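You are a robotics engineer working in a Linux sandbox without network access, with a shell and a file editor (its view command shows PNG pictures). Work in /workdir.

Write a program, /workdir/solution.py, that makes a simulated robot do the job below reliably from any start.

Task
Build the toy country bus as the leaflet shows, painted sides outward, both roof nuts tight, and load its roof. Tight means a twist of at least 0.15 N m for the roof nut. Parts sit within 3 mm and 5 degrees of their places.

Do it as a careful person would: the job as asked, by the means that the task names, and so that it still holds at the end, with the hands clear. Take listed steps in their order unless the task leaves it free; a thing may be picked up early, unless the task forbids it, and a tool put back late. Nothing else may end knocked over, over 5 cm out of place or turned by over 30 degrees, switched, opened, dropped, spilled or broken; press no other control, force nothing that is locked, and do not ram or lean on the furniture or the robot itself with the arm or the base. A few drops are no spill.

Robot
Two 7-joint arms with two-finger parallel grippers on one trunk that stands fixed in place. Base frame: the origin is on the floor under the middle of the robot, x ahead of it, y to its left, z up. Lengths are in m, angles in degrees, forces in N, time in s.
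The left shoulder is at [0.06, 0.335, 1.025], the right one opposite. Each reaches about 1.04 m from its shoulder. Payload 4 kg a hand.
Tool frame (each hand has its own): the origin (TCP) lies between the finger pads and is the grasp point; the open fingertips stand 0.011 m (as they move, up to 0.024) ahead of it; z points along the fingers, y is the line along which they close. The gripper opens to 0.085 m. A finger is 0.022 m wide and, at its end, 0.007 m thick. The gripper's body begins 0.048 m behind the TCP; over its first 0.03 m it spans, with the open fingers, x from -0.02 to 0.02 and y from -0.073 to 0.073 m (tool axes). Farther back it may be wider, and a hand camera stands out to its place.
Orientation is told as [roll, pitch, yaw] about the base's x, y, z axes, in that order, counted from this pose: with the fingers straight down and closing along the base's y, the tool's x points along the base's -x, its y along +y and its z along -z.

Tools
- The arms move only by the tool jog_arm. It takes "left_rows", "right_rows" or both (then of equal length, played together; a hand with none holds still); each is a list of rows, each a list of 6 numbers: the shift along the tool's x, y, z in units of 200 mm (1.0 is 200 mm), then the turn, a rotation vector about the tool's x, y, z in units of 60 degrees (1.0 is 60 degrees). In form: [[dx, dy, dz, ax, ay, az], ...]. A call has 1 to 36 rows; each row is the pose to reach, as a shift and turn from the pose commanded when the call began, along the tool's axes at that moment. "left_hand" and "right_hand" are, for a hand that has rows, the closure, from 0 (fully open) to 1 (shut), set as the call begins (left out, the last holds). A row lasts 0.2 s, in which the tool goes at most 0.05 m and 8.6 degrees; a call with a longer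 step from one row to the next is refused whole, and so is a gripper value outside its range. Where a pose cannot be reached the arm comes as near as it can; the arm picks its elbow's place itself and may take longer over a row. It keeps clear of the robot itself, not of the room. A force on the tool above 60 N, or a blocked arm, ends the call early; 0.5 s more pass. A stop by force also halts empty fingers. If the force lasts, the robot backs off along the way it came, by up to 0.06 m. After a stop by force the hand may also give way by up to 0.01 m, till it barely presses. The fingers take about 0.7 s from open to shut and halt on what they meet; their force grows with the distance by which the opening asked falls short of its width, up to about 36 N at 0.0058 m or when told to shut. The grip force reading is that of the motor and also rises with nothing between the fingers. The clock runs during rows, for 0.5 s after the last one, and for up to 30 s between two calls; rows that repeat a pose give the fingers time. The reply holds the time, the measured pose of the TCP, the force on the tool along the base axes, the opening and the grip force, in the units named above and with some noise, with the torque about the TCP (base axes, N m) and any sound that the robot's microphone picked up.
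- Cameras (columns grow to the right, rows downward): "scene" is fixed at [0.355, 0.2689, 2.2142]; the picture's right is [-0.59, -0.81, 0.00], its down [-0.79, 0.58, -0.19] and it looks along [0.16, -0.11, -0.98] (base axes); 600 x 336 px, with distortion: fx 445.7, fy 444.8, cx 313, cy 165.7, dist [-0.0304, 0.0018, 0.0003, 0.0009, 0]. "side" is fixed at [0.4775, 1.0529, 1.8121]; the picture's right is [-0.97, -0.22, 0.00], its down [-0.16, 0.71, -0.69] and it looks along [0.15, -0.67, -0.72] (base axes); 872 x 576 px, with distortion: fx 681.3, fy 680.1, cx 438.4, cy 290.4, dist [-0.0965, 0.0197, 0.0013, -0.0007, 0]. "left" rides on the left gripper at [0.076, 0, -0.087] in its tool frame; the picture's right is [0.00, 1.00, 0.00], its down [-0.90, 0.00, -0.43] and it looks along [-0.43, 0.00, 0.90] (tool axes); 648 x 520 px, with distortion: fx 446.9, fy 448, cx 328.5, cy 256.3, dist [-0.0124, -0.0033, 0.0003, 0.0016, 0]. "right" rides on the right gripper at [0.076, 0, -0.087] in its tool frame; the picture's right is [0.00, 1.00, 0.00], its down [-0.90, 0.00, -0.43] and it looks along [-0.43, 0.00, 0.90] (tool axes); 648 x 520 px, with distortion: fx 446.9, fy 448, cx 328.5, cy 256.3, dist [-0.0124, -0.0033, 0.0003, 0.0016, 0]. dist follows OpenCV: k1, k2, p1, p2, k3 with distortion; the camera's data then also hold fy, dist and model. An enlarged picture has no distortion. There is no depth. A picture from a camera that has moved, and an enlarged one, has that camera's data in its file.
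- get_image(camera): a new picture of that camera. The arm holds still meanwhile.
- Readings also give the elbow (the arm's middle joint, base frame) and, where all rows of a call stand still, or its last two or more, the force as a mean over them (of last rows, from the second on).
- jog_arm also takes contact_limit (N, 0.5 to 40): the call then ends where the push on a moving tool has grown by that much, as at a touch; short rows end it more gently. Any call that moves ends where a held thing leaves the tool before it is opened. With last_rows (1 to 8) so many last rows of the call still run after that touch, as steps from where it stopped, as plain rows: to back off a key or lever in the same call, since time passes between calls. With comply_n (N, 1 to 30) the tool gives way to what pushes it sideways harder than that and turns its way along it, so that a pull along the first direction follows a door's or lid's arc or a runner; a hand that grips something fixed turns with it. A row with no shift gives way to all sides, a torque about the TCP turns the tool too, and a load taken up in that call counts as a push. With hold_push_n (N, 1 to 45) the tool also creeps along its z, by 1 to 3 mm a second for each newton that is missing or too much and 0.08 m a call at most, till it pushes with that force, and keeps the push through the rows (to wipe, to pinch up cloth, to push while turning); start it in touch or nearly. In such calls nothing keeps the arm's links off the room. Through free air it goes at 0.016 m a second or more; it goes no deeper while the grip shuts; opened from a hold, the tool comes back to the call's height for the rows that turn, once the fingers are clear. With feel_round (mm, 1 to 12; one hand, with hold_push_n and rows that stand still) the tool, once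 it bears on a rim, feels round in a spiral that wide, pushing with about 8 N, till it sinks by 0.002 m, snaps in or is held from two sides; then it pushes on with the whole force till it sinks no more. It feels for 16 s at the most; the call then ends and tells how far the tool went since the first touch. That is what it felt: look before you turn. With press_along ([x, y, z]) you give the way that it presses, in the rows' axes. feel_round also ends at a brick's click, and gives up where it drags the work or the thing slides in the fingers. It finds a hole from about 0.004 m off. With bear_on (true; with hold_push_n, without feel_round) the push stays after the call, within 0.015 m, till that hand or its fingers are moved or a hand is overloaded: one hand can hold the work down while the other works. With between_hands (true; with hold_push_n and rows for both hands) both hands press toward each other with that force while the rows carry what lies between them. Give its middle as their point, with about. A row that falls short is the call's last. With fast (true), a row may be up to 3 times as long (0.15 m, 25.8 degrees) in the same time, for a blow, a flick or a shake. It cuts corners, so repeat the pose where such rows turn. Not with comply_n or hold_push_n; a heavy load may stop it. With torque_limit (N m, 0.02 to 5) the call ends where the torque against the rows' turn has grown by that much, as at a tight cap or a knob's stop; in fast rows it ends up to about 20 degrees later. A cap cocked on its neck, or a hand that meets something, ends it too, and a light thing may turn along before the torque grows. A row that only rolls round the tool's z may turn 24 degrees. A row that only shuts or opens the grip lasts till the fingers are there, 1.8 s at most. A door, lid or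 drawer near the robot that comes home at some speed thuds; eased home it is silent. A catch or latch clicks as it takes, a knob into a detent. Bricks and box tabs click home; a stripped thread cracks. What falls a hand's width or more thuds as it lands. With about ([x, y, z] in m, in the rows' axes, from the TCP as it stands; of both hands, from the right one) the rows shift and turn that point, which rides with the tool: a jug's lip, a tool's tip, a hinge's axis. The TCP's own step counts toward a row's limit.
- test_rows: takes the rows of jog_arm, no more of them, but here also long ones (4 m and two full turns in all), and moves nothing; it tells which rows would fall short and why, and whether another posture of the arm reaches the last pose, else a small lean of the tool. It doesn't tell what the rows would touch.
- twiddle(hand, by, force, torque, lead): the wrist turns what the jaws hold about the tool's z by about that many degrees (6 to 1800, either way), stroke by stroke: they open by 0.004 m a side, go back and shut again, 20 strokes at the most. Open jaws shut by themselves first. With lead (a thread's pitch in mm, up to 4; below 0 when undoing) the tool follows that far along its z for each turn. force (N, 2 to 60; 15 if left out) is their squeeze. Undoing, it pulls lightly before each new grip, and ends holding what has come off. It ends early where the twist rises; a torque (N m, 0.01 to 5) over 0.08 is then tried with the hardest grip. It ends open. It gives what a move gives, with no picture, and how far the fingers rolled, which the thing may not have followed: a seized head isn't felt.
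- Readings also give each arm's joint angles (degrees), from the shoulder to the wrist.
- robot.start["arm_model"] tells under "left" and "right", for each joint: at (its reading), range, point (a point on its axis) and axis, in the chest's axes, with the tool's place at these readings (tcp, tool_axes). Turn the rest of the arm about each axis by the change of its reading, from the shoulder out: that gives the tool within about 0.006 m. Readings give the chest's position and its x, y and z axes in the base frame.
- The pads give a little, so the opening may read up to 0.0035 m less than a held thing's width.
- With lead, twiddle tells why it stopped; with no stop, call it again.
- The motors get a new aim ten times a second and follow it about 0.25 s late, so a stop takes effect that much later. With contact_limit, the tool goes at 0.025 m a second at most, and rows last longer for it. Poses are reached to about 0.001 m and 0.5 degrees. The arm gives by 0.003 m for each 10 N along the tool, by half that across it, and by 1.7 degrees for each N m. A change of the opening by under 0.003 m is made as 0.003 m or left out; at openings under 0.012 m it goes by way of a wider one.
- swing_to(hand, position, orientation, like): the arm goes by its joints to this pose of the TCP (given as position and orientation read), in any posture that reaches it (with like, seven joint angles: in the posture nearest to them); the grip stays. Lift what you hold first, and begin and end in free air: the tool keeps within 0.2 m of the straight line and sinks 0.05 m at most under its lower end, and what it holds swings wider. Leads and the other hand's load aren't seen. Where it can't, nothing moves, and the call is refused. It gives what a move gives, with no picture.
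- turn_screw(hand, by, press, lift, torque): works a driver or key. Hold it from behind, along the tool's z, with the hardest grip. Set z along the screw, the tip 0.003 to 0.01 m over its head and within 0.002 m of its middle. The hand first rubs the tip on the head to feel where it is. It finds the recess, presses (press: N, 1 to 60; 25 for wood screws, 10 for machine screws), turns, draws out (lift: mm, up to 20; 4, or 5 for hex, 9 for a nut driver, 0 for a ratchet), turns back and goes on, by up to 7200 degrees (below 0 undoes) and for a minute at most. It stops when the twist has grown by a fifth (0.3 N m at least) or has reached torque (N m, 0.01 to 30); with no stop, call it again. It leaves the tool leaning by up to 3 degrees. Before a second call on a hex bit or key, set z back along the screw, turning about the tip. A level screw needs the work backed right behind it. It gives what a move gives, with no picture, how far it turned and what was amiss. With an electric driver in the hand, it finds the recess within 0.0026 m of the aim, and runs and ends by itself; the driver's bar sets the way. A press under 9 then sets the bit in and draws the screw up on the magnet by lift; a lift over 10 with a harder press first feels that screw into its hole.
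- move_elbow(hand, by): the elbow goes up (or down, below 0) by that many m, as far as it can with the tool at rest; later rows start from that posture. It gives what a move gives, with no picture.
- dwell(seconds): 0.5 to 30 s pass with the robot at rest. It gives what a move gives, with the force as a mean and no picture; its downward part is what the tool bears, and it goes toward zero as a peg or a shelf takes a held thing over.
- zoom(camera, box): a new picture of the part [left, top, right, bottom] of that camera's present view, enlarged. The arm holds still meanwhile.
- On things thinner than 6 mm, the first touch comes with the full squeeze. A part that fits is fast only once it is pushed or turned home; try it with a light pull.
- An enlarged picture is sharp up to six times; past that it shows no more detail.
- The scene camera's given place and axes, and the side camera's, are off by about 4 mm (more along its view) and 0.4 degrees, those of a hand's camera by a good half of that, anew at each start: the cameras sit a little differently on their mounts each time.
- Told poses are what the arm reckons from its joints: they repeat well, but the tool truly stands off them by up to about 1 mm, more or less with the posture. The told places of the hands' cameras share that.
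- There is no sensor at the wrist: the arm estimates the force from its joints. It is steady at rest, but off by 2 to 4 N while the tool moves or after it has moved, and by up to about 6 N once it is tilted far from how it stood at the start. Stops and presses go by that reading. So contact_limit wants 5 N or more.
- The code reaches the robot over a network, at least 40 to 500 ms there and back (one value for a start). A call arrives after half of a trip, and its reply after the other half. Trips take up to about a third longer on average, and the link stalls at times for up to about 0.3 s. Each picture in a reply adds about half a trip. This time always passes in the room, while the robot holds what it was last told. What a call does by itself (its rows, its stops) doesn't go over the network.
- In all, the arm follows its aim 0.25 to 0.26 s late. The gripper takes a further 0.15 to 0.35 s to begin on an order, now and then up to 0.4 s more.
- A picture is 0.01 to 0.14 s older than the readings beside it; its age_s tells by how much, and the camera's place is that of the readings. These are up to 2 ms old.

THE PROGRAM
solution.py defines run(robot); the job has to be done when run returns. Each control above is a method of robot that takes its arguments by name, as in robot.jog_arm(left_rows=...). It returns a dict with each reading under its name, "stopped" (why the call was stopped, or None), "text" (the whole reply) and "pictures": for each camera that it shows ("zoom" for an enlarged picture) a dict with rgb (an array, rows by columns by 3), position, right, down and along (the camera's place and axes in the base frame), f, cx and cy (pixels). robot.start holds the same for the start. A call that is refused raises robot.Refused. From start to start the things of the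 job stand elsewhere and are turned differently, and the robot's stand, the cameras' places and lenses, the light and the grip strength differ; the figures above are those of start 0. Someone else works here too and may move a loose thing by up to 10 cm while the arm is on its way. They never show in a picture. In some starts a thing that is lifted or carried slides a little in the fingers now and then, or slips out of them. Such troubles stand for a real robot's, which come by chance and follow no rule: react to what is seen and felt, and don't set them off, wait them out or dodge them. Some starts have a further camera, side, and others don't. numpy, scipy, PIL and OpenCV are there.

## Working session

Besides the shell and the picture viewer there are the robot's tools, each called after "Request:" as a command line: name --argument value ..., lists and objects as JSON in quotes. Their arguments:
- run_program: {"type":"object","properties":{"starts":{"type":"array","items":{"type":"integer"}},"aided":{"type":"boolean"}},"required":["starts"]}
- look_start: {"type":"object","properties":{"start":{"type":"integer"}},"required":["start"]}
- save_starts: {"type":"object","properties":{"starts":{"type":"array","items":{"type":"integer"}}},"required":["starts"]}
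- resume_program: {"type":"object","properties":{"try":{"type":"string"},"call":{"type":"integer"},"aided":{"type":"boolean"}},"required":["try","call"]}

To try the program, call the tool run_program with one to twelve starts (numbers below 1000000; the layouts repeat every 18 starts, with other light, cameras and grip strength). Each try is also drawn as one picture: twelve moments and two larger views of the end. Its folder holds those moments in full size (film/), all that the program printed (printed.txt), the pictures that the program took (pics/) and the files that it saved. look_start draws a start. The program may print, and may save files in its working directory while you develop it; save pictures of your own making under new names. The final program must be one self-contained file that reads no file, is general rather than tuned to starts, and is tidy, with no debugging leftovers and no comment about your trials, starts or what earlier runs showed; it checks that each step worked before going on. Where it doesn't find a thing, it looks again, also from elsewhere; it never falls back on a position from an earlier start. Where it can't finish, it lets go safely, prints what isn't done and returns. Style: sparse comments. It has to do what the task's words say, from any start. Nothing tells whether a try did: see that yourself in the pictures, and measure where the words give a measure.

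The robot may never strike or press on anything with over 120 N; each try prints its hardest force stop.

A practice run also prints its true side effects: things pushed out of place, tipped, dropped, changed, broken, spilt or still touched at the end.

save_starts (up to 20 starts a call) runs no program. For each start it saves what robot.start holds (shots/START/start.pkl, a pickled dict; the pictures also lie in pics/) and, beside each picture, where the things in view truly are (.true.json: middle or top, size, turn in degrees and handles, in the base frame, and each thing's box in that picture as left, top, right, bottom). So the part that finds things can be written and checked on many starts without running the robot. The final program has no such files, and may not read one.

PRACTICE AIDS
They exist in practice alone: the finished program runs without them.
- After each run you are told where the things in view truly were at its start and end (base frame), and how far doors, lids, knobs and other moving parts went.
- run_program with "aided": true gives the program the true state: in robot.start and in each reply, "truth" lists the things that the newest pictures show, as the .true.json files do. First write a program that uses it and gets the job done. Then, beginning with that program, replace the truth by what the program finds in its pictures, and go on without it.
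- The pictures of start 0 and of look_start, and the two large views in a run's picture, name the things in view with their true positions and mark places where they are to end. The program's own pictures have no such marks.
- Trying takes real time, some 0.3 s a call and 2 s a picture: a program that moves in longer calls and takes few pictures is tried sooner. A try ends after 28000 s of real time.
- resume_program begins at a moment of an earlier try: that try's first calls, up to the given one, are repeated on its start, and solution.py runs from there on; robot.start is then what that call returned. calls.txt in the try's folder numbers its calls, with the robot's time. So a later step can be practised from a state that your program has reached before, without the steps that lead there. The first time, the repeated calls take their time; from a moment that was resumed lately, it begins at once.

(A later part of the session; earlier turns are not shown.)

```bash
cd /workdir; cat dev/dry.py dev/dryall.sh dev/lib.py dev/t5.py dev/sh.py dev/lg.sh dev/build.sh dev/ed.py; ls runs; cat /tmp/all.txt | head -60
```

```text
# dry run with perfect sight: python3 dry.py [-v] layouts...
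from lib import *
V='-v' in sys.argv
def f3(v): return '('+' '.join('%.0f'%x for x in v)+')'
def layout(i):
    tr=truth_of(i); extra=[]
    fs=glob.glob(f'/workdir/runs/*_start{i}/state_*.pkl')
    if os.path.exists(f'/workdir/dev/found{i}.pkl'): src=pk(f'/workdir/dev/found{i}.pkl')
    elif fs: src=list(zip(SEARCH_ORDER,[p for p,_ in pk(min(fs,key=lambda f:int(f.split('_')[-1][:-4])))['things']]))
    else: src=[x for x in pk('/workdir/dev/found1.pkl') if x[0]=='leaflet']
    return tr+[(n,T) for n,T in src if n not in NAMES.values()]
class Dry(Builder):
    def survey(s):
        for n,T in s.lay:
            t=next(t for t in s.things if t.kind==n and t.pose is None); t.pose=T
            if n in ALIKE_BOTH_WAYS: s.orient(t,None)
        for a in s.arms: a.aim=a.pose=tool_pose((0.42, 0.55 * a.side, 1.03), 180, (0, -15))
    def confirm(s,*a): return True
    def confirm_held(s,arm,v): arm.held.pose=arm.tool@arm.grip; return True
    def refit(s,shape,T,*a): return T,1
    def take(s,thing,p,*a,**k):
        arm=p.arm; st=p.start@p.grasp; g=p.goal@p.grasp; s.want=s.span=p.width; s.target=thing
        line=f'{thing.kind} m{p.merit:.1f} {arm.hand} w{p.width/MM:.0f} o{p.opening/MM:.0f} at {f3(p.grasp[:3,3]/MM)} yaw {arm.attitude(st)[0]:.0f}>{arm.attitude(g)[0]:.0f} lean {f3(arm.attitude(st)[1])} ease {arm.ease(st)/MM:.0f} {arm.ease(g)/MM:.0f} {f3(p.start[:2,3]/MM)}>{f3(p.goal[:2,3]/MM)}'
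        s.takes.append(thing.kind)
        if V or (p.merit<1 and thing.kind!='board') or p.merit<-1: print('  ',line)
        Builder.take(s,thing,p,*a,**k)
    def screw_on(s,arm,base,place):
        s.travel(arm,base.pose@place@inv(arm.grip)); s.let_go(arm)
    def step(s,kind,*a):
        if any(t.kind==kind and t.pose is not None for t in s.things): Builder.step(s,kind,*a)
def follow(a,poses,opening=None,**o):
    b=a.robot.b; a.roll=0
    if opening is not None: a.width=max(opening,b.want if opening==0 and b.want else 0); b.want=0 if opening==0 else b.want
    stop=None
    for T in poses:
        if a.slack(T)<-6*MM: b.warn(f'reach {round(a.slack(T)/MM,-1):.0f}')
        pts=apply(T,np.vstack(hand_cloud(round(a.width/MM))))
        if 'contact_limit' in o:
            if a.held:
                P=apply(T@a.grip,a.held.shape.points); lv=b.floor(a)
                if P[:,2].min()<lv: T=raised(T,lv-P[:,2].min()); stop='touch'
        else:
            if a.held and a.aim is not T: pts=np.vstack([pts,apply(raised(T@a.grip,MM),a.held.shape.cloud)])
            for t in b.things:
                if t.pose is None or t is a.held or (t is b.target and a.width<=b.span+MM) or (b.dragging and t in b.family(b.chassis)): continue
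                q=apply(inv(t.pose),pts); q=q[np.linalg.norm(q-t.shape.middle,axis=1)<t.shape.radius]
                if len(q) and t.shape.holds(q).any(): (b.takes[-1],t.kind[-4:]) in (('board','seat'),('nut','reen'),('nut','oard')) or b.warn(f'touches {t.kind} in {sys._getframe(2).f_code.co_name}<{sys._getframe(3).f_code.co_name}<{sys._getframe(4).f_code.co_name} at {f3(q[t.shape.holds(q)][0]/MM)}' if V else f'touches {t.kind}')
        a.aim=a.pose=T
        if stop: break
    if a.held: b.span=a.span
    return stop
def floor(s,a):
    p=(a.tool@a.grip)[:3,3]; q=apply(inv(s.chassis.pose),p)
    if abs(q[0])>0.17 or abs(q[1])>0.055: return 0.74
    return 0.79+(0.088 if a.held is s.roof else 0.0965 if (a.held.kind,'roof') in [x[:2] for x in STEPS] else DROPS.get(a.held.kind,0)*0.95)
Dry.floor=floor
def warn(s,w):
    w=(s.takes[-1] if s.takes else '')+': '+w
    if w not in s.warned: s.warned.add(w); print('   !',w)
Dry.warn=warn
_drag=Dry.drag
def drag(s,*a):
    s.dragging=True; _drag(s,*a); s.dragging=False
Dry.drag=drag
Arm.follow=follow; Arm.look=lambda a:None
for i in [int(a) for a in sys.argv[1:] if a!='-v']:
    r=FakeRobot(i); b=r.b=Dry(r); b.lay=layout(i); b.takes=[]; b.warned=set(); b.want=b.span=0; b.target=None; b.dragging=False; t0=time.time(); print('layout',i,len(b.lay))
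    try: b.build()
    except Trouble as e: print('  FAILED',e)
    print('   takes',len(b.takes),'%.0fs'%(time.time()-t0),[k for k,c in collections.Counter(b.takes).items() if c>1])
export OMP_NUM_THREADS=1 OPENBLAS_NUM_THREADS=1; cd /workdir/dev
(python3 dry.py $1 0 1 2 3 4 5 6 7 8 > /tmp/a.txt 2>&1 & python3 dry.py $1 9 10 11 12 13 14 15 16 17 > /tmp/b.txt 2>&1; wait); cat /tmp/a.txt /tmp/b.txt | cut -c1-150 | uniq > /tmp/all.txt
import glob, pickle, json, os, sys, time
for _f in sorted(glob.glob('/workdir/src/p[0-9]*.py')):
    exec(compile(open(_f).read(), _f, 'exec'))
sys.path.insert(0,'/workdir/dev')
from sheet import sheet
def pk(f): return pickle.load(open(f,'rb'))
def loadpic(f):
    d=json.load(open(f[:-4]+'.json')); d={k:(np.array(v) if isinstance(v,list) else v) for k,v in d.items()}
    d['rgb']=cv2.imread(f)[:,:,::-1].copy(); return d
def overlay(view, items, scale=1.0, crop=None, others=()):
    im=cv2.resize(view.rgb[:,:,::-1],None,fx=scale,fy=scale,interpolation=cv2.INTER_CUBIC).copy(); allp=[]
    for shape,T in items:
        p,a,w=shape.outline(apply(inv(T),view.eye)); P=apply(T,p); P=P[view.sees(P,[o for o in others if o[1] is not T])]
        if len(P)==0: continue
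        uv=(view.project(P)+0.5)*scale-0.5; allp.append(uv)
        for u,v in uv: cv2.circle(im,(int(u*16),int(v*16)),16,(255,0,255),-1,cv2.LINE_AA,4)
    if crop and allp:
        uv=np.vstack(allp); c=(uv.min(0)+uv.max(0))/2; h=max(uv.max(0)-uv.min(0))/2+crop
        M=np.array([[1,0,h-c[0]],[0,1,h-c[1]]]); im=cv2.warpAffine(im,M,(int(2*h),int(2*h)))
    return im
def tool(s,h): return frame(s[h+'_position'],Rotation.from_euler('xyz',s[h+'_orientation'],degrees=True).as_matrix()@np.diag([-1,1,-1]))
NAMES={'bus chassis':'chassis','radiator grille':'grille','bus bonnet':'bonnet','windscreen frame':'windscreen','bus tailboard':'tailboard','green bus seat':'green seat','orange bus seat':'orange seat','purple bus seat':'purple seat','teal bus seat':'teal seat','bus side board':'board','bus roof':'roof','roof crest':'crest','bus ladder':'ladder','toy coffee sack':'sack','toy orange load':'oranges'}
def truth_of(i):
    out=[]
    for t in json.load(open(f'/workdir/shots/{i%18}/pics/000_scene.true.json'))['things']:
        n=NAMES[t['name']]; sh=SHAPES[n]; T=upright(*t['centre'][:2],0.74,t['yaw'])@frame((-sh.middle[0],-sh.middle[1],-sh.points[:,2].min())); out.append((n,T))
    return out
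class FakeRobot:
    def __init__(s,i): s.start=pk(f'/workdir/shots/{i}/start.pkl')
TABLE0=frame((0.87,0.08,0.74))
def survey_views(i,run='011',with_start=False):
    r=FakeRobot(i); arms={h:Arm(r,h) for h in HANDS}; rec=pk(f'/workdir/runs/{run}_start{i}/survey.pkl'); views=[]
    for h,a in arms.items():
        pics=[p for hh,p,_ in rec if hh==h]+([r.start['pictures'][h]] if with_start else []); a.calibrate(pics); views+=[a.view(p) for p in pics]
    return views,arms,View(rec[-1][1])
from lib import *
ORDER=['chassis','roof','leaflet','tailboard','windscreen','bonnet','green seat','orange seat','purple seat','teal seat','board','board','crest','ladder','grille','sack','oranges','suitcase','nut','nut','wheel','churn']
def run(i,show=False):
    views,arms,scene=survey_views(i); tr=truth_of(i); t0=time.time()
    table,q=fit(SHAPES['table'],TABLE0,views,np.r_[10*MM,10*MM,0.3*MM,np.radians([0.03,0.03,1])])
    sights=[Colours(v,table) for v in views]; known=[]; out=[f'table {(table[:3,3]*1e3).round(1)} {yaw_of(table):.1f} q{q:.2f}']; sc=Colours(scene,table)
    for n in ORDER:
        sh=SHAPES[n]
        yaws=[0] if n in('wheel','nut','churn') else range(-125,-54,5) if n=='leaflet' else range(0,360,10)
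        f=search(sights+[sc]*(n=='leaflet'),sh,np.eye(4),table,known,yaws)
        if not f: print(i,n,'NONE'); continue
        f=[(m,0,T) for m,T in f]; m,q,T=f[0]
        ms=mark_score(sights,sh,T) if sh.mark else 0
        if ms<0: T=T@turn('z',180)
        e=min([(np.linalg.norm((T-U)[:2,3])*1e3,wrap(yaw_of(T)-yaw_of(U))) for k,U in tr if k==n] or [(0,0)])
        far=[g[0] for g in f[1:] if np.linalg.norm((apply(g[2],sh.middle)-apply(T,sh.middle)))>0.015]; flip=[g[0] for g in f[1:] if np.linalg.norm((apply(g[2],sh.middle)-apply(T,sh.middle)))<=0.015 and gap(g[2],T)[1]>90]
        mk=' mk%.2f'%abs(ms) if sh.mark else ''
        sym=n in('bonnet','ladder','sack','oranges','suitcase'); bad=e[0]>3.5 or min(abs(e[1]),180-abs(e[1]) if sym else 999)>3
        fl='' if sym or not flip else f' flip{max(flip):.2f}'
        second=n in('nut','board') and sum(k[0] is sh for k in known)==0
        if bad or (mk and abs(ms)<0.6) or n in('leaflet','wheel') or m<1.6 or (m-max(far,default=0)<0.3 and not second) or (fl and m-max(flip)<0.1) or VERB: out.append(f"{'!!' if bad else ''}{n} m{m:.2f}"+(f" e{e[0]:.0f}/{e[1]:.0f}" if bad else '')+f" far{max(far,default=0):.2f}{fl}{mk}")
        known.append((sh,T))
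        for s in sights+[sc]: s.open&=~silhouette(s.view,sh,T,1)
    print(i,round(time.time()-t0,1),' | '.join(out),flush=True)
    if show: sheet(['']*9,'/workdir/v/a.png',3,560,ims=[overlay(v,known,others=known) for v in views+[scene]])
    pickle.dump([(n,T) for n,(s,T) in zip(ORDER,known)],open(f'/workdir/dev/found{i}.pkl','wb'))
    return views,known,sights
VERB=False
if __name__=='__main__':
    for i in sys.argv[1:]: run(int(i),True)
import sys,cv2,numpy as np,glob,os
# usage: sh.py run n1 n2 ... -> v/s.jpg
run=glob.glob(f'/workdir/runs/{sys.argv[1]}*')[0]
ims=[]
for a in sys.argv[2:]:
    n,_,k=a.partition(':')
    for f in sorted(glob.glob(f'{run}/fits/{int(n):04d}_{k}*.jpg'))[:1]:
        im=cv2.imread(f); cv2.putText(im,os.path.basename(f),(5,20),0,0.6,(0,255,255),2); ims.append(im)
c=2 if len(ims)<=4 else 3
while len(ims)%c: ims.append(ims[0]*0)
im=np.vstack([np.hstack(ims[i:i+c]) for i in range(0,len(ims),c)])
cv2.imwrite('/workdir/v/s.jpg',im,[1,88])
#!/bin/bash
# lg.sh run_start [from-regex] [n]
f=$(ls -d /workdir/runs/$1*|head -1)/log.txt
sed -n "/${2:-== }/,\$p" $f | grep -v "^  search" | sed -E "s/jog_arm \| stopped in row [0-9]+ \((left|right) hand\): the force on the tool changed by as much as was asked.*got/TOUCH/; s/jog_arm \| stopped in row [0-9]+ \((left|right) hand\): TOUCH/TOUCH/; s/^ +/ /" | cut -c1-${W:-170} | head -${3:-60}
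#!/bin/bash
# usage: build.sh [extra files]  -> solution.py
cd /workdir; cat src/p[0-9]*.py "$@" > solution.py; python3 -m py_compile solution.py && wc -l solution.py
def sub(f,a,b):
    f='/workdir/'+f; s=open(f).read(); assert s.count(a)==1,(f,a,s.count(a)); open(f,'w').write(s.replace(a,b))
def between(f,a,b,new):
    f='/workdir/'+f; s=open(f).read(); i=s.index(a); j=s.index(b,i+1) if b else len(s); open(f,'w').write(s[:i]+new+s[j:])
002_start0
003_start0
004_start0
005_start0
006_start0
007_start0
008_start0
009_start0
010_start0
010_start13
010_start15
010_start2
010_start4
010_start8
011_start1
011_start10
011_start13
011_start17
011_start2
011_start3
011_start6
011_start7
012_start0
012_start13
013_start0
013_start13
013_start2
013_start7
014_start0
014_start31
014_start4
014_start8
015_start4
016_start4
layout 0 22
   bonnet m0.4 left w55 o67 at (0 0 30) yaw 178>190 lean (-0 -10) ease 36 72 (781 196)>(740 194)
   bonnet m0.4 left w56 o68 at (0 0 31) yaw 280>292 lean (-5 -1) ease 32 37 (740 194)>(675 197)
   nut m0.7 right w25 o37 at (3 0 27) yaw 156>210 lean (-0 -0) ease 2 15 (780 -396)>(615 55)
   nut m0.9 right w25 o37 at (-5 0 29) yaw 183>90 lean (1 -20) ease 22 108 (868 -248)>(674 -400)
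   takes 27 26s ['bonnet', 'board', 'orange seat', 'sack', 'nut']
layout 1 22
   bonnet m0.4 left w55 o67 at (0 0 30) yaw 178>184 lean (-0 -5) ease 37 56 (749 188)>(729 187)
   bonnet m0.4 left w56 o68 at (0 0 31) yaw 274>277 lean (-5 -0) ease 38 81 (729 187)>(682 187)
   teal seat m-0.1 right w74 o85 at (0 0 38) yaw 250>277 lean (5 -2) ease 192 1 (590 -292)>(707 -14)
   ! board: touches windscreen
   takes 27 25s ['bonnet', 'board', 'orange seat', 'sack', 'nut']
layout 2 22
   bonnet m0.4 left w55 o67 at (0 0 30) yaw 180>183 lean (0 -5) ease 44 59 (748 209)>(734 218)
   takes 26 23s ['bonnet', 'board', 'orange seat', 'sack', 'nut']
layout 3 22
   bonnet m0.4 left w56 o68 at (0 0 30) yaw 184>184 lean (0 -5) ease 30 82 (756 187)>(708 217)
   bonnet m0.4 left w56 o68 at (0 0 31) yaw 274>280 lean (-5 -0) ease 63 80 (708 217)>(624 226)
   takes 26 24s ['bonnet', 'board', 'orange seat', 'sack', 'nut']
layout 4 17
   bonnet m1.0 left w55 o67 at (0 10 48) yaw 182>176 lean (0 -0) ease 22 20 (727 204)>(731 223)
   ! board: touches windscreen
   takes 20 20s ['bonnet', 'board', 'orange seat', 'sack']
layout 5 17
   bonnet m0.4 left w56 o68 at (0 0 30) yaw 175>184 lean (-0 -5) ease 29 58 (764 209)>(737 229)
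   bonnet m0.4 left w56 o68 at (0 0 31) yaw 274>271 lean (-5 -0) ease 37 111 (737 229)>(623 240)
   takes 21 20s ['bonnet', 'board', 'orange seat', 'sack']
layout 6 22
   bonnet m0.5 left w56 o68 at (0 0 31) yaw 274>274 lean (0 -0) ease 30 49 (731 189)>(715 209)
   takes 26 24s ['bonnet', 'board', 'orange seat', 'sack', 'nut']
layout 7 22
   bonnet m0.4 left w56 o68 at (0 0 30) yaw 176>182 lean (-1 -10) ease 37 74 (776 184)>(739 195)
   bonnet m0.4 left w56 o68 at (0 0 31) yaw 272>284 lean (-5 -0) ease 27 61 (739 195)>(689 191)
   ! board: touches windscreen
   nut m1.0 right w25 o37 at (-5 0 29) yaw 219>90 lean (13 -16) ease 23 132 (845 -212)>(650 -436)
   takes 28 26s ['bonnet', 'board', 'orange seat', 'sack', 'wheel', 'nut']
layout 8 17
   bonnet m0.4 left w56 o68 at (0 0 30) yaw 175>181 lean (-0 -5) ease 31 58 (761 202)>(732 203)
   bonnet m0.4 left w56 o68 at (0 0 31) yaw 271>277 lean (-5 -0) ease 38 81 (732 203)>(663 192)
   takes 21 20s ['bonnet', 'board', 'orange seat', 'sack']
layout 9 17
   bonnet m0.5 left w56 o68 at (0 0 31) yaw 274>271 lean (0 -0) ease 33 43 (727 186)>(718 187)
   bonnet m0.4 left w56 o68 at (0 0 31) yaw 271>277 lean (-5 -0) ease 49 95 (718 187)>(633 246)
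   takes 20 20s ['bonnet', 'board', 'orange seat']
layout 10 22
   orange seat m0.8 left w8 o20 at (9 -2 56) yaw 176>180 lean (-1 -10) ease 41 89 (738 90)>(615 -26)
   takes 26 24s ['board', 'orange seat', 'sack', 'nut']
layout 11 17
   teal seat m0.6 left w74 o85 at (8 0 41) yaw 78>98 lean (-39 8) ease 13 68 (584 -295)>(726 -10)
   takes 20 18s ['bonnet', 'board', 'orange seat', 'sack']
layout 12 17
   bonnet m0.4 left w56 o68 at (0 0 31) yaw 271>274 lean (-5 -0) ease 27 57 (742 196)>(719 255)
   bonnet m0.4 left w56 o68 at (0 0 31) yaw 274>274 lean (-5 -0) ease 57 102 (719 255)>(655 235)
   takes 21 20s ['bonnet', 'board', 'orange seat', 'sack']
layout 13 22
   bonnet m0.4 left w56 o68 at (0 0 30) yaw 187>184 lean (1 -10) ease 48 59 (764 182)>(762 222)
   bonnet m0.3 left w56 o68 at (-2 0 32) yaw 274>262 lean (-15 -1) ease 22 28 (762 222)>(740 251)
   teal seat m0.8 left w74 o85 at (8 0 38) yaw 254>262 lean (-34 10) ease 7 40 (579 -277)>(712 51)
   nut m0.6 right w25 o37 at (3 0 27) yaw 154>210 lean (-0 -0) ease 1 15 (783 -309)>(615 55)
   takes 27 27s ['bonnet', 'board', 'orange seat', 'crest', 'sack', 'nut']
```

```bash
cd /workdir; cat dev/held.py; for r in 012_start0 012_start13 013_start0 013_start13 013_start2 013_start7 014_start0 014_start31 014_start4 014_start8; do echo "--- $r"; grep -E "left the|Trying|PRINT" runs/$r/log.txt | cut -c1-200 | head -8; done; python3 dev/held.py 2>&1 | cut -c1-400 | head -30
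```

```text
import re,sys,glob
for run in sorted(sum([glob.glob(f'/workdir/runs/{a}*') for a in sys.argv[1:]],[])):
    out=[]
    for l in open(run+'/log.txt'):
        m=re.search(r' take (.*) m-?\d',l)
        if m and 'misfit' not in l: out.append([m.group(1).split()[0][:5]])
        m=re.search(r'held q(\S+) \((\S+) (\S+) (\S+)\)',l)
        if m and len(out[-1])<4: out[-1].append(m.group(4))
        if 'left the tool' in l and 'PRINT' not in l: out[-1].append('OUT')
    print(run[14:],'|'.join(' '.join(o) for o in out if len(o)>1))
--- 012_start0
PRINT Trying again: the chassis was not found.
PRINT Trying again: the chassis was not found.
PRINT Trying again: the chassis was not found.
PRINT Trying again: the chassis was not found.
PRINT Trying again: the chassis was not found.
PRINT END Trouble('the step with the orange seat failed again and again')
--- 012_start13
PRINT Trying again: the bus is not seen under the hand.
PRINT Trying again: the bus is not seen under the hand.
PRINT Trying again: the bus is not seen under the hand.
PRINT Trying again: the bus is not seen under the hand.
PRINT Trying again: the bus is not seen under the hand.
PRINT END Trouble('the step with the purple seat failed again and again')
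--- 013_start0
   #258 jog_arm | stopped in row 1 (left hand): the held thing left the tool; the commanded pose is now the measured one [[1.0, 0.6, 0.9]]
PRINT Trying again: the fingers missed the board.
PRINT Trying again: the board has moved.
PRINT Trying again: the fingers missed the board.
PRINT Trying again: the fingers missed the board.
PRINT Trying again: the fingers missed the board.
PRINT END Trouble('the step with the board failed again and again')
--- 013_start13
PRINT Trying again: no way was found to move the board.
PRINT Trying again: no way was found to move the board.
PRINT Trying again: no way was found to move the board.
PRINT Trying again: no way was found to move the board.
PRINT Trying again: no way was found to move the board.
PRINT Trying again: the step with the board failed again and again.
PRINT Trying again: no way was found to move the board.
PRINT Trying again: no way was found to move the board.
--- 013_start2
   #262 jog_arm | stopped in row 2 (left hand): the held thing left the tool; the commanded pose is now the measured one [[1.3, 0.1, -0.2]]
PRINT Trying again: the left arm was stopped: stopped in row 2 (left hand): the held thing left the tool; the commanded pose is now the measured one.
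PRINT Trying again: the board has moved.
PRINT Trying again: the board was not where it had been.
PRINT Trying again: the board has moved.
PRINT Trying again: the board was not where it had been.
PRINT END Trouble('the step with the board failed again and again')
--- 013_start7
   #36 jog_arm | stopped in row 2 (left hand): the held thing left the tool; the commanded pose is now the measured one [[-1.1, -0.6, 0.7]]
PRINT Trying again: the left arm was stopped: stopped in row 2 (left hand): the held thing left the tool; the commanded pose is now the measured one.
   #291 jog_arm | stopped in row 2 (left hand): the held thing left the tool; the commanded pose is now the measured one [[-1.1, 0.3, 1.6]]
PRINT Trying again: the left arm was stopped: stopped in row 2 (left hand): the held thing left the tool; the commanded pose is now the measured one.
PRINT END Trouble('the board was not found')
--- 014_start0
   #303 jog_arm | stopped in row 4 (left hand): the held thing left the tool; the commanded pose is now the measured one [[-0.1, -0.3, 2.3]]
PRINT Trying again: the left arm was stopped: stopped in row 4 (left hand): the held thing left the tool; the commanded pose is now the measured one.
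PRINT Trying again: no way was found to move the board.
PRINT Trying again: no way was found to move the board.
PRINT Trying again: no way was found to move the board.
PRINT Trying again: no way was found to move the board.
PRINT END Trouble('a step failed again and again')
--- 014_start31
PRINT Trying again: the teal seat does not sit in its place.
PRINT END SystemExit()
--- 014_start4
PRINT END SystemExit()
--- 014_start8
PRINT Trying again: the orange seat was not where it had been.
PRINT Trying again: the teal seat did not go onto its pegs.
PRINT Trying again: the teal seat has moved.
PRINT END SystemExit()
```

```bash
cd /workdir; grep -E "^==| take " runs/014_start4/log.txt | cut -c1-170; tail -5 runs/014_start4/calls.txt | cut -c1-200; ls runs/014_start4
```

```text
== #29 t96 cpu58 bonnet
 #29 t96 take bonnet m4.0 left w56 o68 at (0.0 0.0 32.5) yaw 268>272 lean (-0.0 -0.0) ease 99 35 from (594.8 198.2) to (726.2 203.2)
     misfit take (-0.0 0.9)
 #46 t122 take bonnet m3.5 left w56 o68 at (0.1 0.0 31.6) yaw 272>266 lean (-0.0 0.0) ease 35 34 from (726.6 202.8) to (731.4 222.6)
     misfit take (-0.1 0.4)
== #56 t137 cpu61 grille
 #56 t137 take grille m3.6 left w68 o80 at (-7.5 0.0 31.5) yaw 257>268 lean (4.9 -1.2) ease 111 36 from (642.1 552.2) to (732.0 256.1)
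     misfit take (-0.2 1.0)
== #75 t166 cpu63 tailboard
 #75 t166 take tailboard m3.5 left w16 o28 at (0.0 -4.9 96.6) yaw 185>178 lean (1.8 -19.9) ease 118 45 from (602.2 390.8) to (723.6 -25.3)
     misfit take (-0.5 0.5)
== #94 t194 cpu65 windscreen
 #94 t194 take windscreen m3.1 left w12 o24 at (0.0 -2.5 98.5) yaw 163>179 lean (-3.1 -9.5) ease 184 65 from (594.5 446.1) to (729.7 182.2)
     misfit take (0.5 0.4)
 #115 t227 take board m4.0 left w12 o24 at (0.0 0.0 27.7) yaw 270>269 lean (0.0 -0.4) ease 50 139 from (574.5 59.6) to (638.5 403.5)
     misfit take (1.0 0.8)
 #130 t254 take board m4.0 left w12 o24 at (0.0 0.0 32.6) yaw 276>269 lean (0.1 -0.5) ease 38 166 from (612.5 59.5) to (578.5 415.6)
     misfit take (1.1 1.3)
 #145 t277 take bonnet m3.4 left w56 o68 at (0.1 0.0 31.6) yaw 269>260 lean (-5.0 -0.2) ease 40 35 from (730.3 219.7) to (733.4 237.8)
     misfit take (1.0 0.9)
== #157 t296 cpu72 green seat
 #157 t296 take green seat m2.6 left w74 o85 at (5.0 0.0 38.5) yaw 113>82 lean (0.0 -0.0) ease 51 26 from (580.3 -82.1) to (722.7 158.6)
     misfit take (-0.1 1.0)
== #179 t332 cpu74 orange seat
 #179 t332 take orange seat m3.6 left w8 o20 at (9.0 -5.0 58.5) yaw 160>172 lean (-6.9 -18.8) ease 34 124 from (612.9 -219.0) to (717.1 117.8)
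     misfit take (-0.0 1.1)
== #196 t360 cpu76 purple seat
 #196 t360 take purple seat m3.8 left w8 o20 at (9.0 -2.5 56.5) yaw 181>172 lean (0.0 -10.0) ease 50 59 from (581.9 -137.9) to (710.8 75.6)
     misfit take (-0.3 0.7)
== #214 t389 cpu78 teal seat
 #214 t389 take teal seat m1.3 left w74 o85 at (7.5 0.0 38.5) yaw 83>82 lean (-34.8 4.2) ease 20 40 from (575.0 -296.7) to (705.2 33.7)
     misfit take (0.7 2.1)
 #241 t431 take sack m3.9 right w48 o60 at (0.0 0.0 27.5) yaw 171>172 lean (0.0 -0.0) ease 73 165 from (679.3 -135.7) to (613.9 -268.4)
     misfit take (-0.4 1.3)
 #256 t461 take orange seat m3.8 left w8 o20 at (9.0 -0.0 48.6) yaw 172>180 lean (-0.5 -5.0) ease 43 66 from (717.2 117.3) to (615.1 -26.9)
     misfit take (0.7 0.3)
== #269 t486 cpu85 board
 #269 t486 take board m0.8 left w12 o24 at (-5.0 0.0 39.5) yaw 269>90 lean (5.0 -0.1) ease 140 11 from (638.4 404.0) to (663.6 -43.7)
     misfit take (0.7 0.4)
== #299 t534 cpu87 board
 #299 t534 take board m1.4 left w12 o24 at (5.0 0.0 39.5) yaw 269>270 lean (0.0 -0.0) ease 164 26 from (579.1 416.2) to (572.9 -42.6)
     misfit take (0.5 0.4)
== #323 t574 cpu89 roof
 #327 t585 take roof m3.4 left w6 o18 at (-0.3 -52.6 36.5) yaw 77>90 lean (4.9 -1.0) ease 26 44 from (808.6 428.6) to (618.4 -36.7)
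     misfit take (1.8 0.3)
== #347 t618 cpu91 nut
 #347 t618 take nut m1.6 right w25 o37 at (0.0 0.0 26.5) yaw 177>90 lean (0.0 -0.0) ease 35 5 from (748.4 -312.3) to (620.0 59.7)
     misfit take (0.6 1.2)
== #360 t645 cpu92 nut lined up
== #362 t647 cpu92 nut touched
364 681.4 s get_image
365 713.9 s twiddle
366 714.4 s get_image
367 747.3 s twiddle
368 747.7 s get_image
calls.txt
film
film.png
fits
log.txt
pics
printed.txt
solution.py
state_157.pkl
state_179.pkl
state_196.pkl
state_214.pkl
state_269.pkl
state_29.pkl
state_299.pkl
state_323.pkl
state_347.pkl
state_360.pkl
state_362.pkl
state_56.pkl
state_75.pkl
state_94.pkl
```

```bash
cd /workdir; python3 dev/held.py 012 013 014 | cut -c1-900; for r in 013_start0:258 013_start2:262 013_start7:291 013_start7:36 014_start0:303; do n=${r#*:}; d=${r%:*}; echo "--- $r"; grep -n -B7 -A1 "#$n jog" runs/$d/log.txt | cut -c1-150; done
```

```text
012_start0 bonne 0.2 0.2|grill -0.9 -0.3 0.2|tailb -1.2 -0.4|winds -0.1 0.0 -0.1|green -1.2 -0.4|orang -1.2 1.0|purpl 0.5 -0.1|teal -2.2 -0.2|board 0.2|board -1.8|sack -0.9
012_start13 bonne -0.2 0.2|grill 0.1 0.1 -0.0|tailb -0.9 -0.6 0.2|winds 0.4 0.2 0.6|green -1.7 -0.0 0.0|orang -0.3 -1.1|purpl -0.1 1.1 0.2|purpl 0.4 0.1|purpl -0.3 0.2|purpl -0.0 0.1|purpl -1.7 0.1
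013_start0 bonne 0.3 0.0 0.1|grill -1.1 -0.2 0.3|tailb -1.2 -0.3|winds 0.4 0.0 0.0|green -0.5 -0.1 0.4|orang 1.3 0.4|purpl 0.2 0.1|teal -0.1 0.2|board 0.8|board -0.1|sack -2.6|board OUT
013_start13 bonne 0.2 0.1|grill -1.1 0.1 -0.1|tailb -1.1 -0.3 -0.2|winds -0.9 0.2 0.1|green -1.9 -0.7|orang 0.3 -1.2 -0.3|purpl -0.6 1.0 0.6|teal -1.0 -0.2|board 0.1
013_start2 bonne -0.7 -0.0|grill -0.5 -0.2 0.6|tailb -0.9 -1.1|winds -0.6 0.0 0.0|green -0.7 0.0|orang 0.6 0.2 0.4|purpl 0.5 0.3 -0.1|teal -1.4 0.0|board -3.5|board -1.8|sack 1.4|board OUT
013_start7 bonne OUT|bonne 0.2 0.1|grill -0.8 0.5 0.9|tailb -1.1 -0.1|winds -0.9 0.3 -0.2|green 0.3 -0.9|orang -0.2 0.5|purpl 0.3 0.1|teal -0.1 -0.1 0.0|board 0.6|board 0.1|sack -0.6|board OUT
014_start0 bonne -0.3 -0.0 0.0|grill -1.1 0.2 0.0|tailb -6.9 -0.0 0.1|winds -0.8 -0.1 -0.1|board 0.2|board -0.1|green -1.2 -0.1|orang 0.3 0.5|purpl -3.4 -0.5 -0.1|teal -1.3 -0.0 0.3|sack -0.2|board -1.2 -1.0 -0.3|board OUT
014_start31 bonne -0.2 0.2|grill -1.4 0.1 -0.0|tailb -0.8 -0.3|winds -0.9 1.4 0.1|board -0.2|board -0.2|green -1.3 -0.8|orang 0.6 -0.7|purpl -0.3 -0.0|teal -1.7 -0.6|teal 13.9 0.0 -17.7|sack -0.4|churn -0.4|board 0.8 0.2 0.1|board 0.6 0.4 0.2|roof 0.8 -0.0|nut -0.1 0.6
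014_start4 bonne -0.4 0.0|grill 0.4 0.4 0.0|tailb -1.1 -0.3|winds -0.5 -0.1 0.5|board -0.2|board -0.3|green -1.3 -0.6 -0.1|orang 1.4 0.3|purpl 0.3 0.1|teal 0.8 0.3 -2.6|sack -0.3|board 0.1 -0.4 0.3|board -0.4 -0.5 -0.2|roof -2.1 -0.1 0.5|nut 0.2 0.6
014_start8 bonne -2.8 -0.0|grill -0.7 -0.0 0.2|tailb -1.9 -0.0|winds -1.0 0.0 0.9|board -0.7|board 0.4|green -2.0 -0.3 -0.1|orang -0.2 0.0 0.1|purpl -1.4 -0.6|teal -0.0 0.1 0.0|teal -1.4 0.3|sack -1.5|board 0.6 -0.1 0.0|board -0.2 0.6 -0.1|roof -0.5 -0.3|nut -0.1 0.0
--- 013_start0:258
178-     misfit take (0.2 0.9)
179-   #245 gripped 8.1 (0.8 -0.0 0.2)(0.0 0.3 0.0)
180-   #250 fit chassis q0.91 (0.5 0.4 -0.0)(0.0 0.0 0.1)
181-== #250 t393 cpu68 board
182- #250 t393 take board m-0.4 left w12 o24 at (-7.5 0.0 43.5) yaw 278>91 lean (4.9 0.7) ease 151 13 from (567.7 477.1) to (663.2 -41.8)
183-   #254 fit board q1.00 (-0.7 0.3 -0.0)(0.0 0.0 0.4)
184-     misfit take (0.0 1.2)
185:   #258 jog_arm | stopped in row 1 (left hand): the held thing left the tool; the commanded pose is now the measured one [[1.0, 0.6, 0.9]]
186-PRINT Trying again: the fingers missed the board.
--- 013_start2:262
181-   #248 gripped 7.9 (0.4 0.0 -0.2)(0.0 -0.0 0.0)
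182-   #253 fit chassis q0.87 (0.7 -0.3 0.7)(0.2 -0.1 0.0)
183-== #253 t399 cpu68 board
184- #253 t399 take board m-0.4 left w12 o24 at (-7.5 0.0 43.5) yaw 280>90 lean (4.9 0.9) ease 130 13 from (567.3 429.4) to (661.5 -43.3)
185-   #257 fit board q0.99 (0.3 -0.6 0.1)(0.1 0.0 0.1)
186-     misfit take (0.2 0.7)
187-   #261 gripped 12.1 (-0.3 0.0 -0.7)(0.0 0.0 0.0)
188:   #262 jog_arm | stopped in row 2 (left hand): the held thing left the tool; the commanded pose is now the measured one [[1.3, 0.1, -0.2]]
189-PRINT Trying again: the left arm was stopped: stopped in row 2 (left hand): the held thing left the tool; the commanded pose is now the measured o
--- 013_start7:291
214-   #277 gripped 8.0 (0.4 0.0 0.2)(0.0 -0.1 0.0)
215-   #282 fit chassis q0.89 (1.2 0.8 1.2)(0.1 -0.2 0.2)
216-== #282 t408 cpu73 board
217- #282 t408 take board m-0.4 left w12 o24 at (-7.5 0.0 43.5) yaw 275>90 lean (5.0 0.4) ease 148 11 from (579.2 440.1) to (662.9 -43.3)
218-   #286 fit board q0.99 (-0.0 -0.7 0.2)(0.1 0.0 -0.0)
219-     misfit take (0.3 0.6)
220-   #290 gripped 12.0 (-0.1 0.0 0.1)(0.0 0.2 0.0)
221:   #291 jog_arm | stopped in row 2 (left hand): the held thing left the tool; the commanded pose is now the measured one [[-1.1, 0.3, 1.6]]
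222-PRINT Trying again: the left arm was stopped: stopped in row 2 (left hand): the held thing left the tool; the commanded pose is now the measured o
--- 013_start7:36
28-  mark not green 0.67
29-  mark not green 1.37
30-== #28 t82 cpu45 bonnet
31- #28 t82 take bonnet m3.9 left w56 o68 at (0.0 -0.0 30.5) yaw 191>177 lean (2.0 -9.8) ease 191 38 from (612.9 217.3) to (775.4 183.6)
32-   #31 fit bonnet q0.98 (-1.2 0.3 1.3)(0.0 0.0 -0.2)
33-     misfit take (1.3 1.4)
34-   #35 gripped 56.0 (0.1 0.0 -0.1)(0.0 -0.1 0.0)
35:   #36 jog_arm | stopped in row 2 (left hand): the held thing left the tool; the commanded pose is now the measured one [[-1.1, -0.6, 0.7]]
36-PRINT Trying again: the left arm was stopped: stopped in row 2 (left hand): the held thing left the tool; the commanded pose is now the measured on
--- 014_start0:303
218-   #294 fit board q1.00 (0.2 1.1 0.1)(-0.2 0.0 0.0)
219-     misfit check (0.3 1.1)
220-== #294 t452 cpu88 board
221- #294 t452 take board m1.4 left w12 o24 at (5.0 0.0 39.5) yaw 97>91 lean (0.0 -0.0) ease 110 66 from (567.3 476.2) to (575.7 -45.8)
222-   #298 fit board q1.00 (0.3 1.7 0.8)(0.0 0.0 -0.1)
223-     misfit take (0.8 1.8)
224-   #302 gripped 11.8 (-0.5 0.0 -0.0)(0.0 -0.3 0.0)
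225:   #303 jog_arm | stopped in row 4 (left hand): the held thing left the tool; the commanded pose is now the measured one [[-0.1, -0.3, 2.3]]
226-PRINT Trying again: the left arm was stopped: stopped in row 4 (left hand): the held thing left the tool; the commanded pose is now the measured o
```

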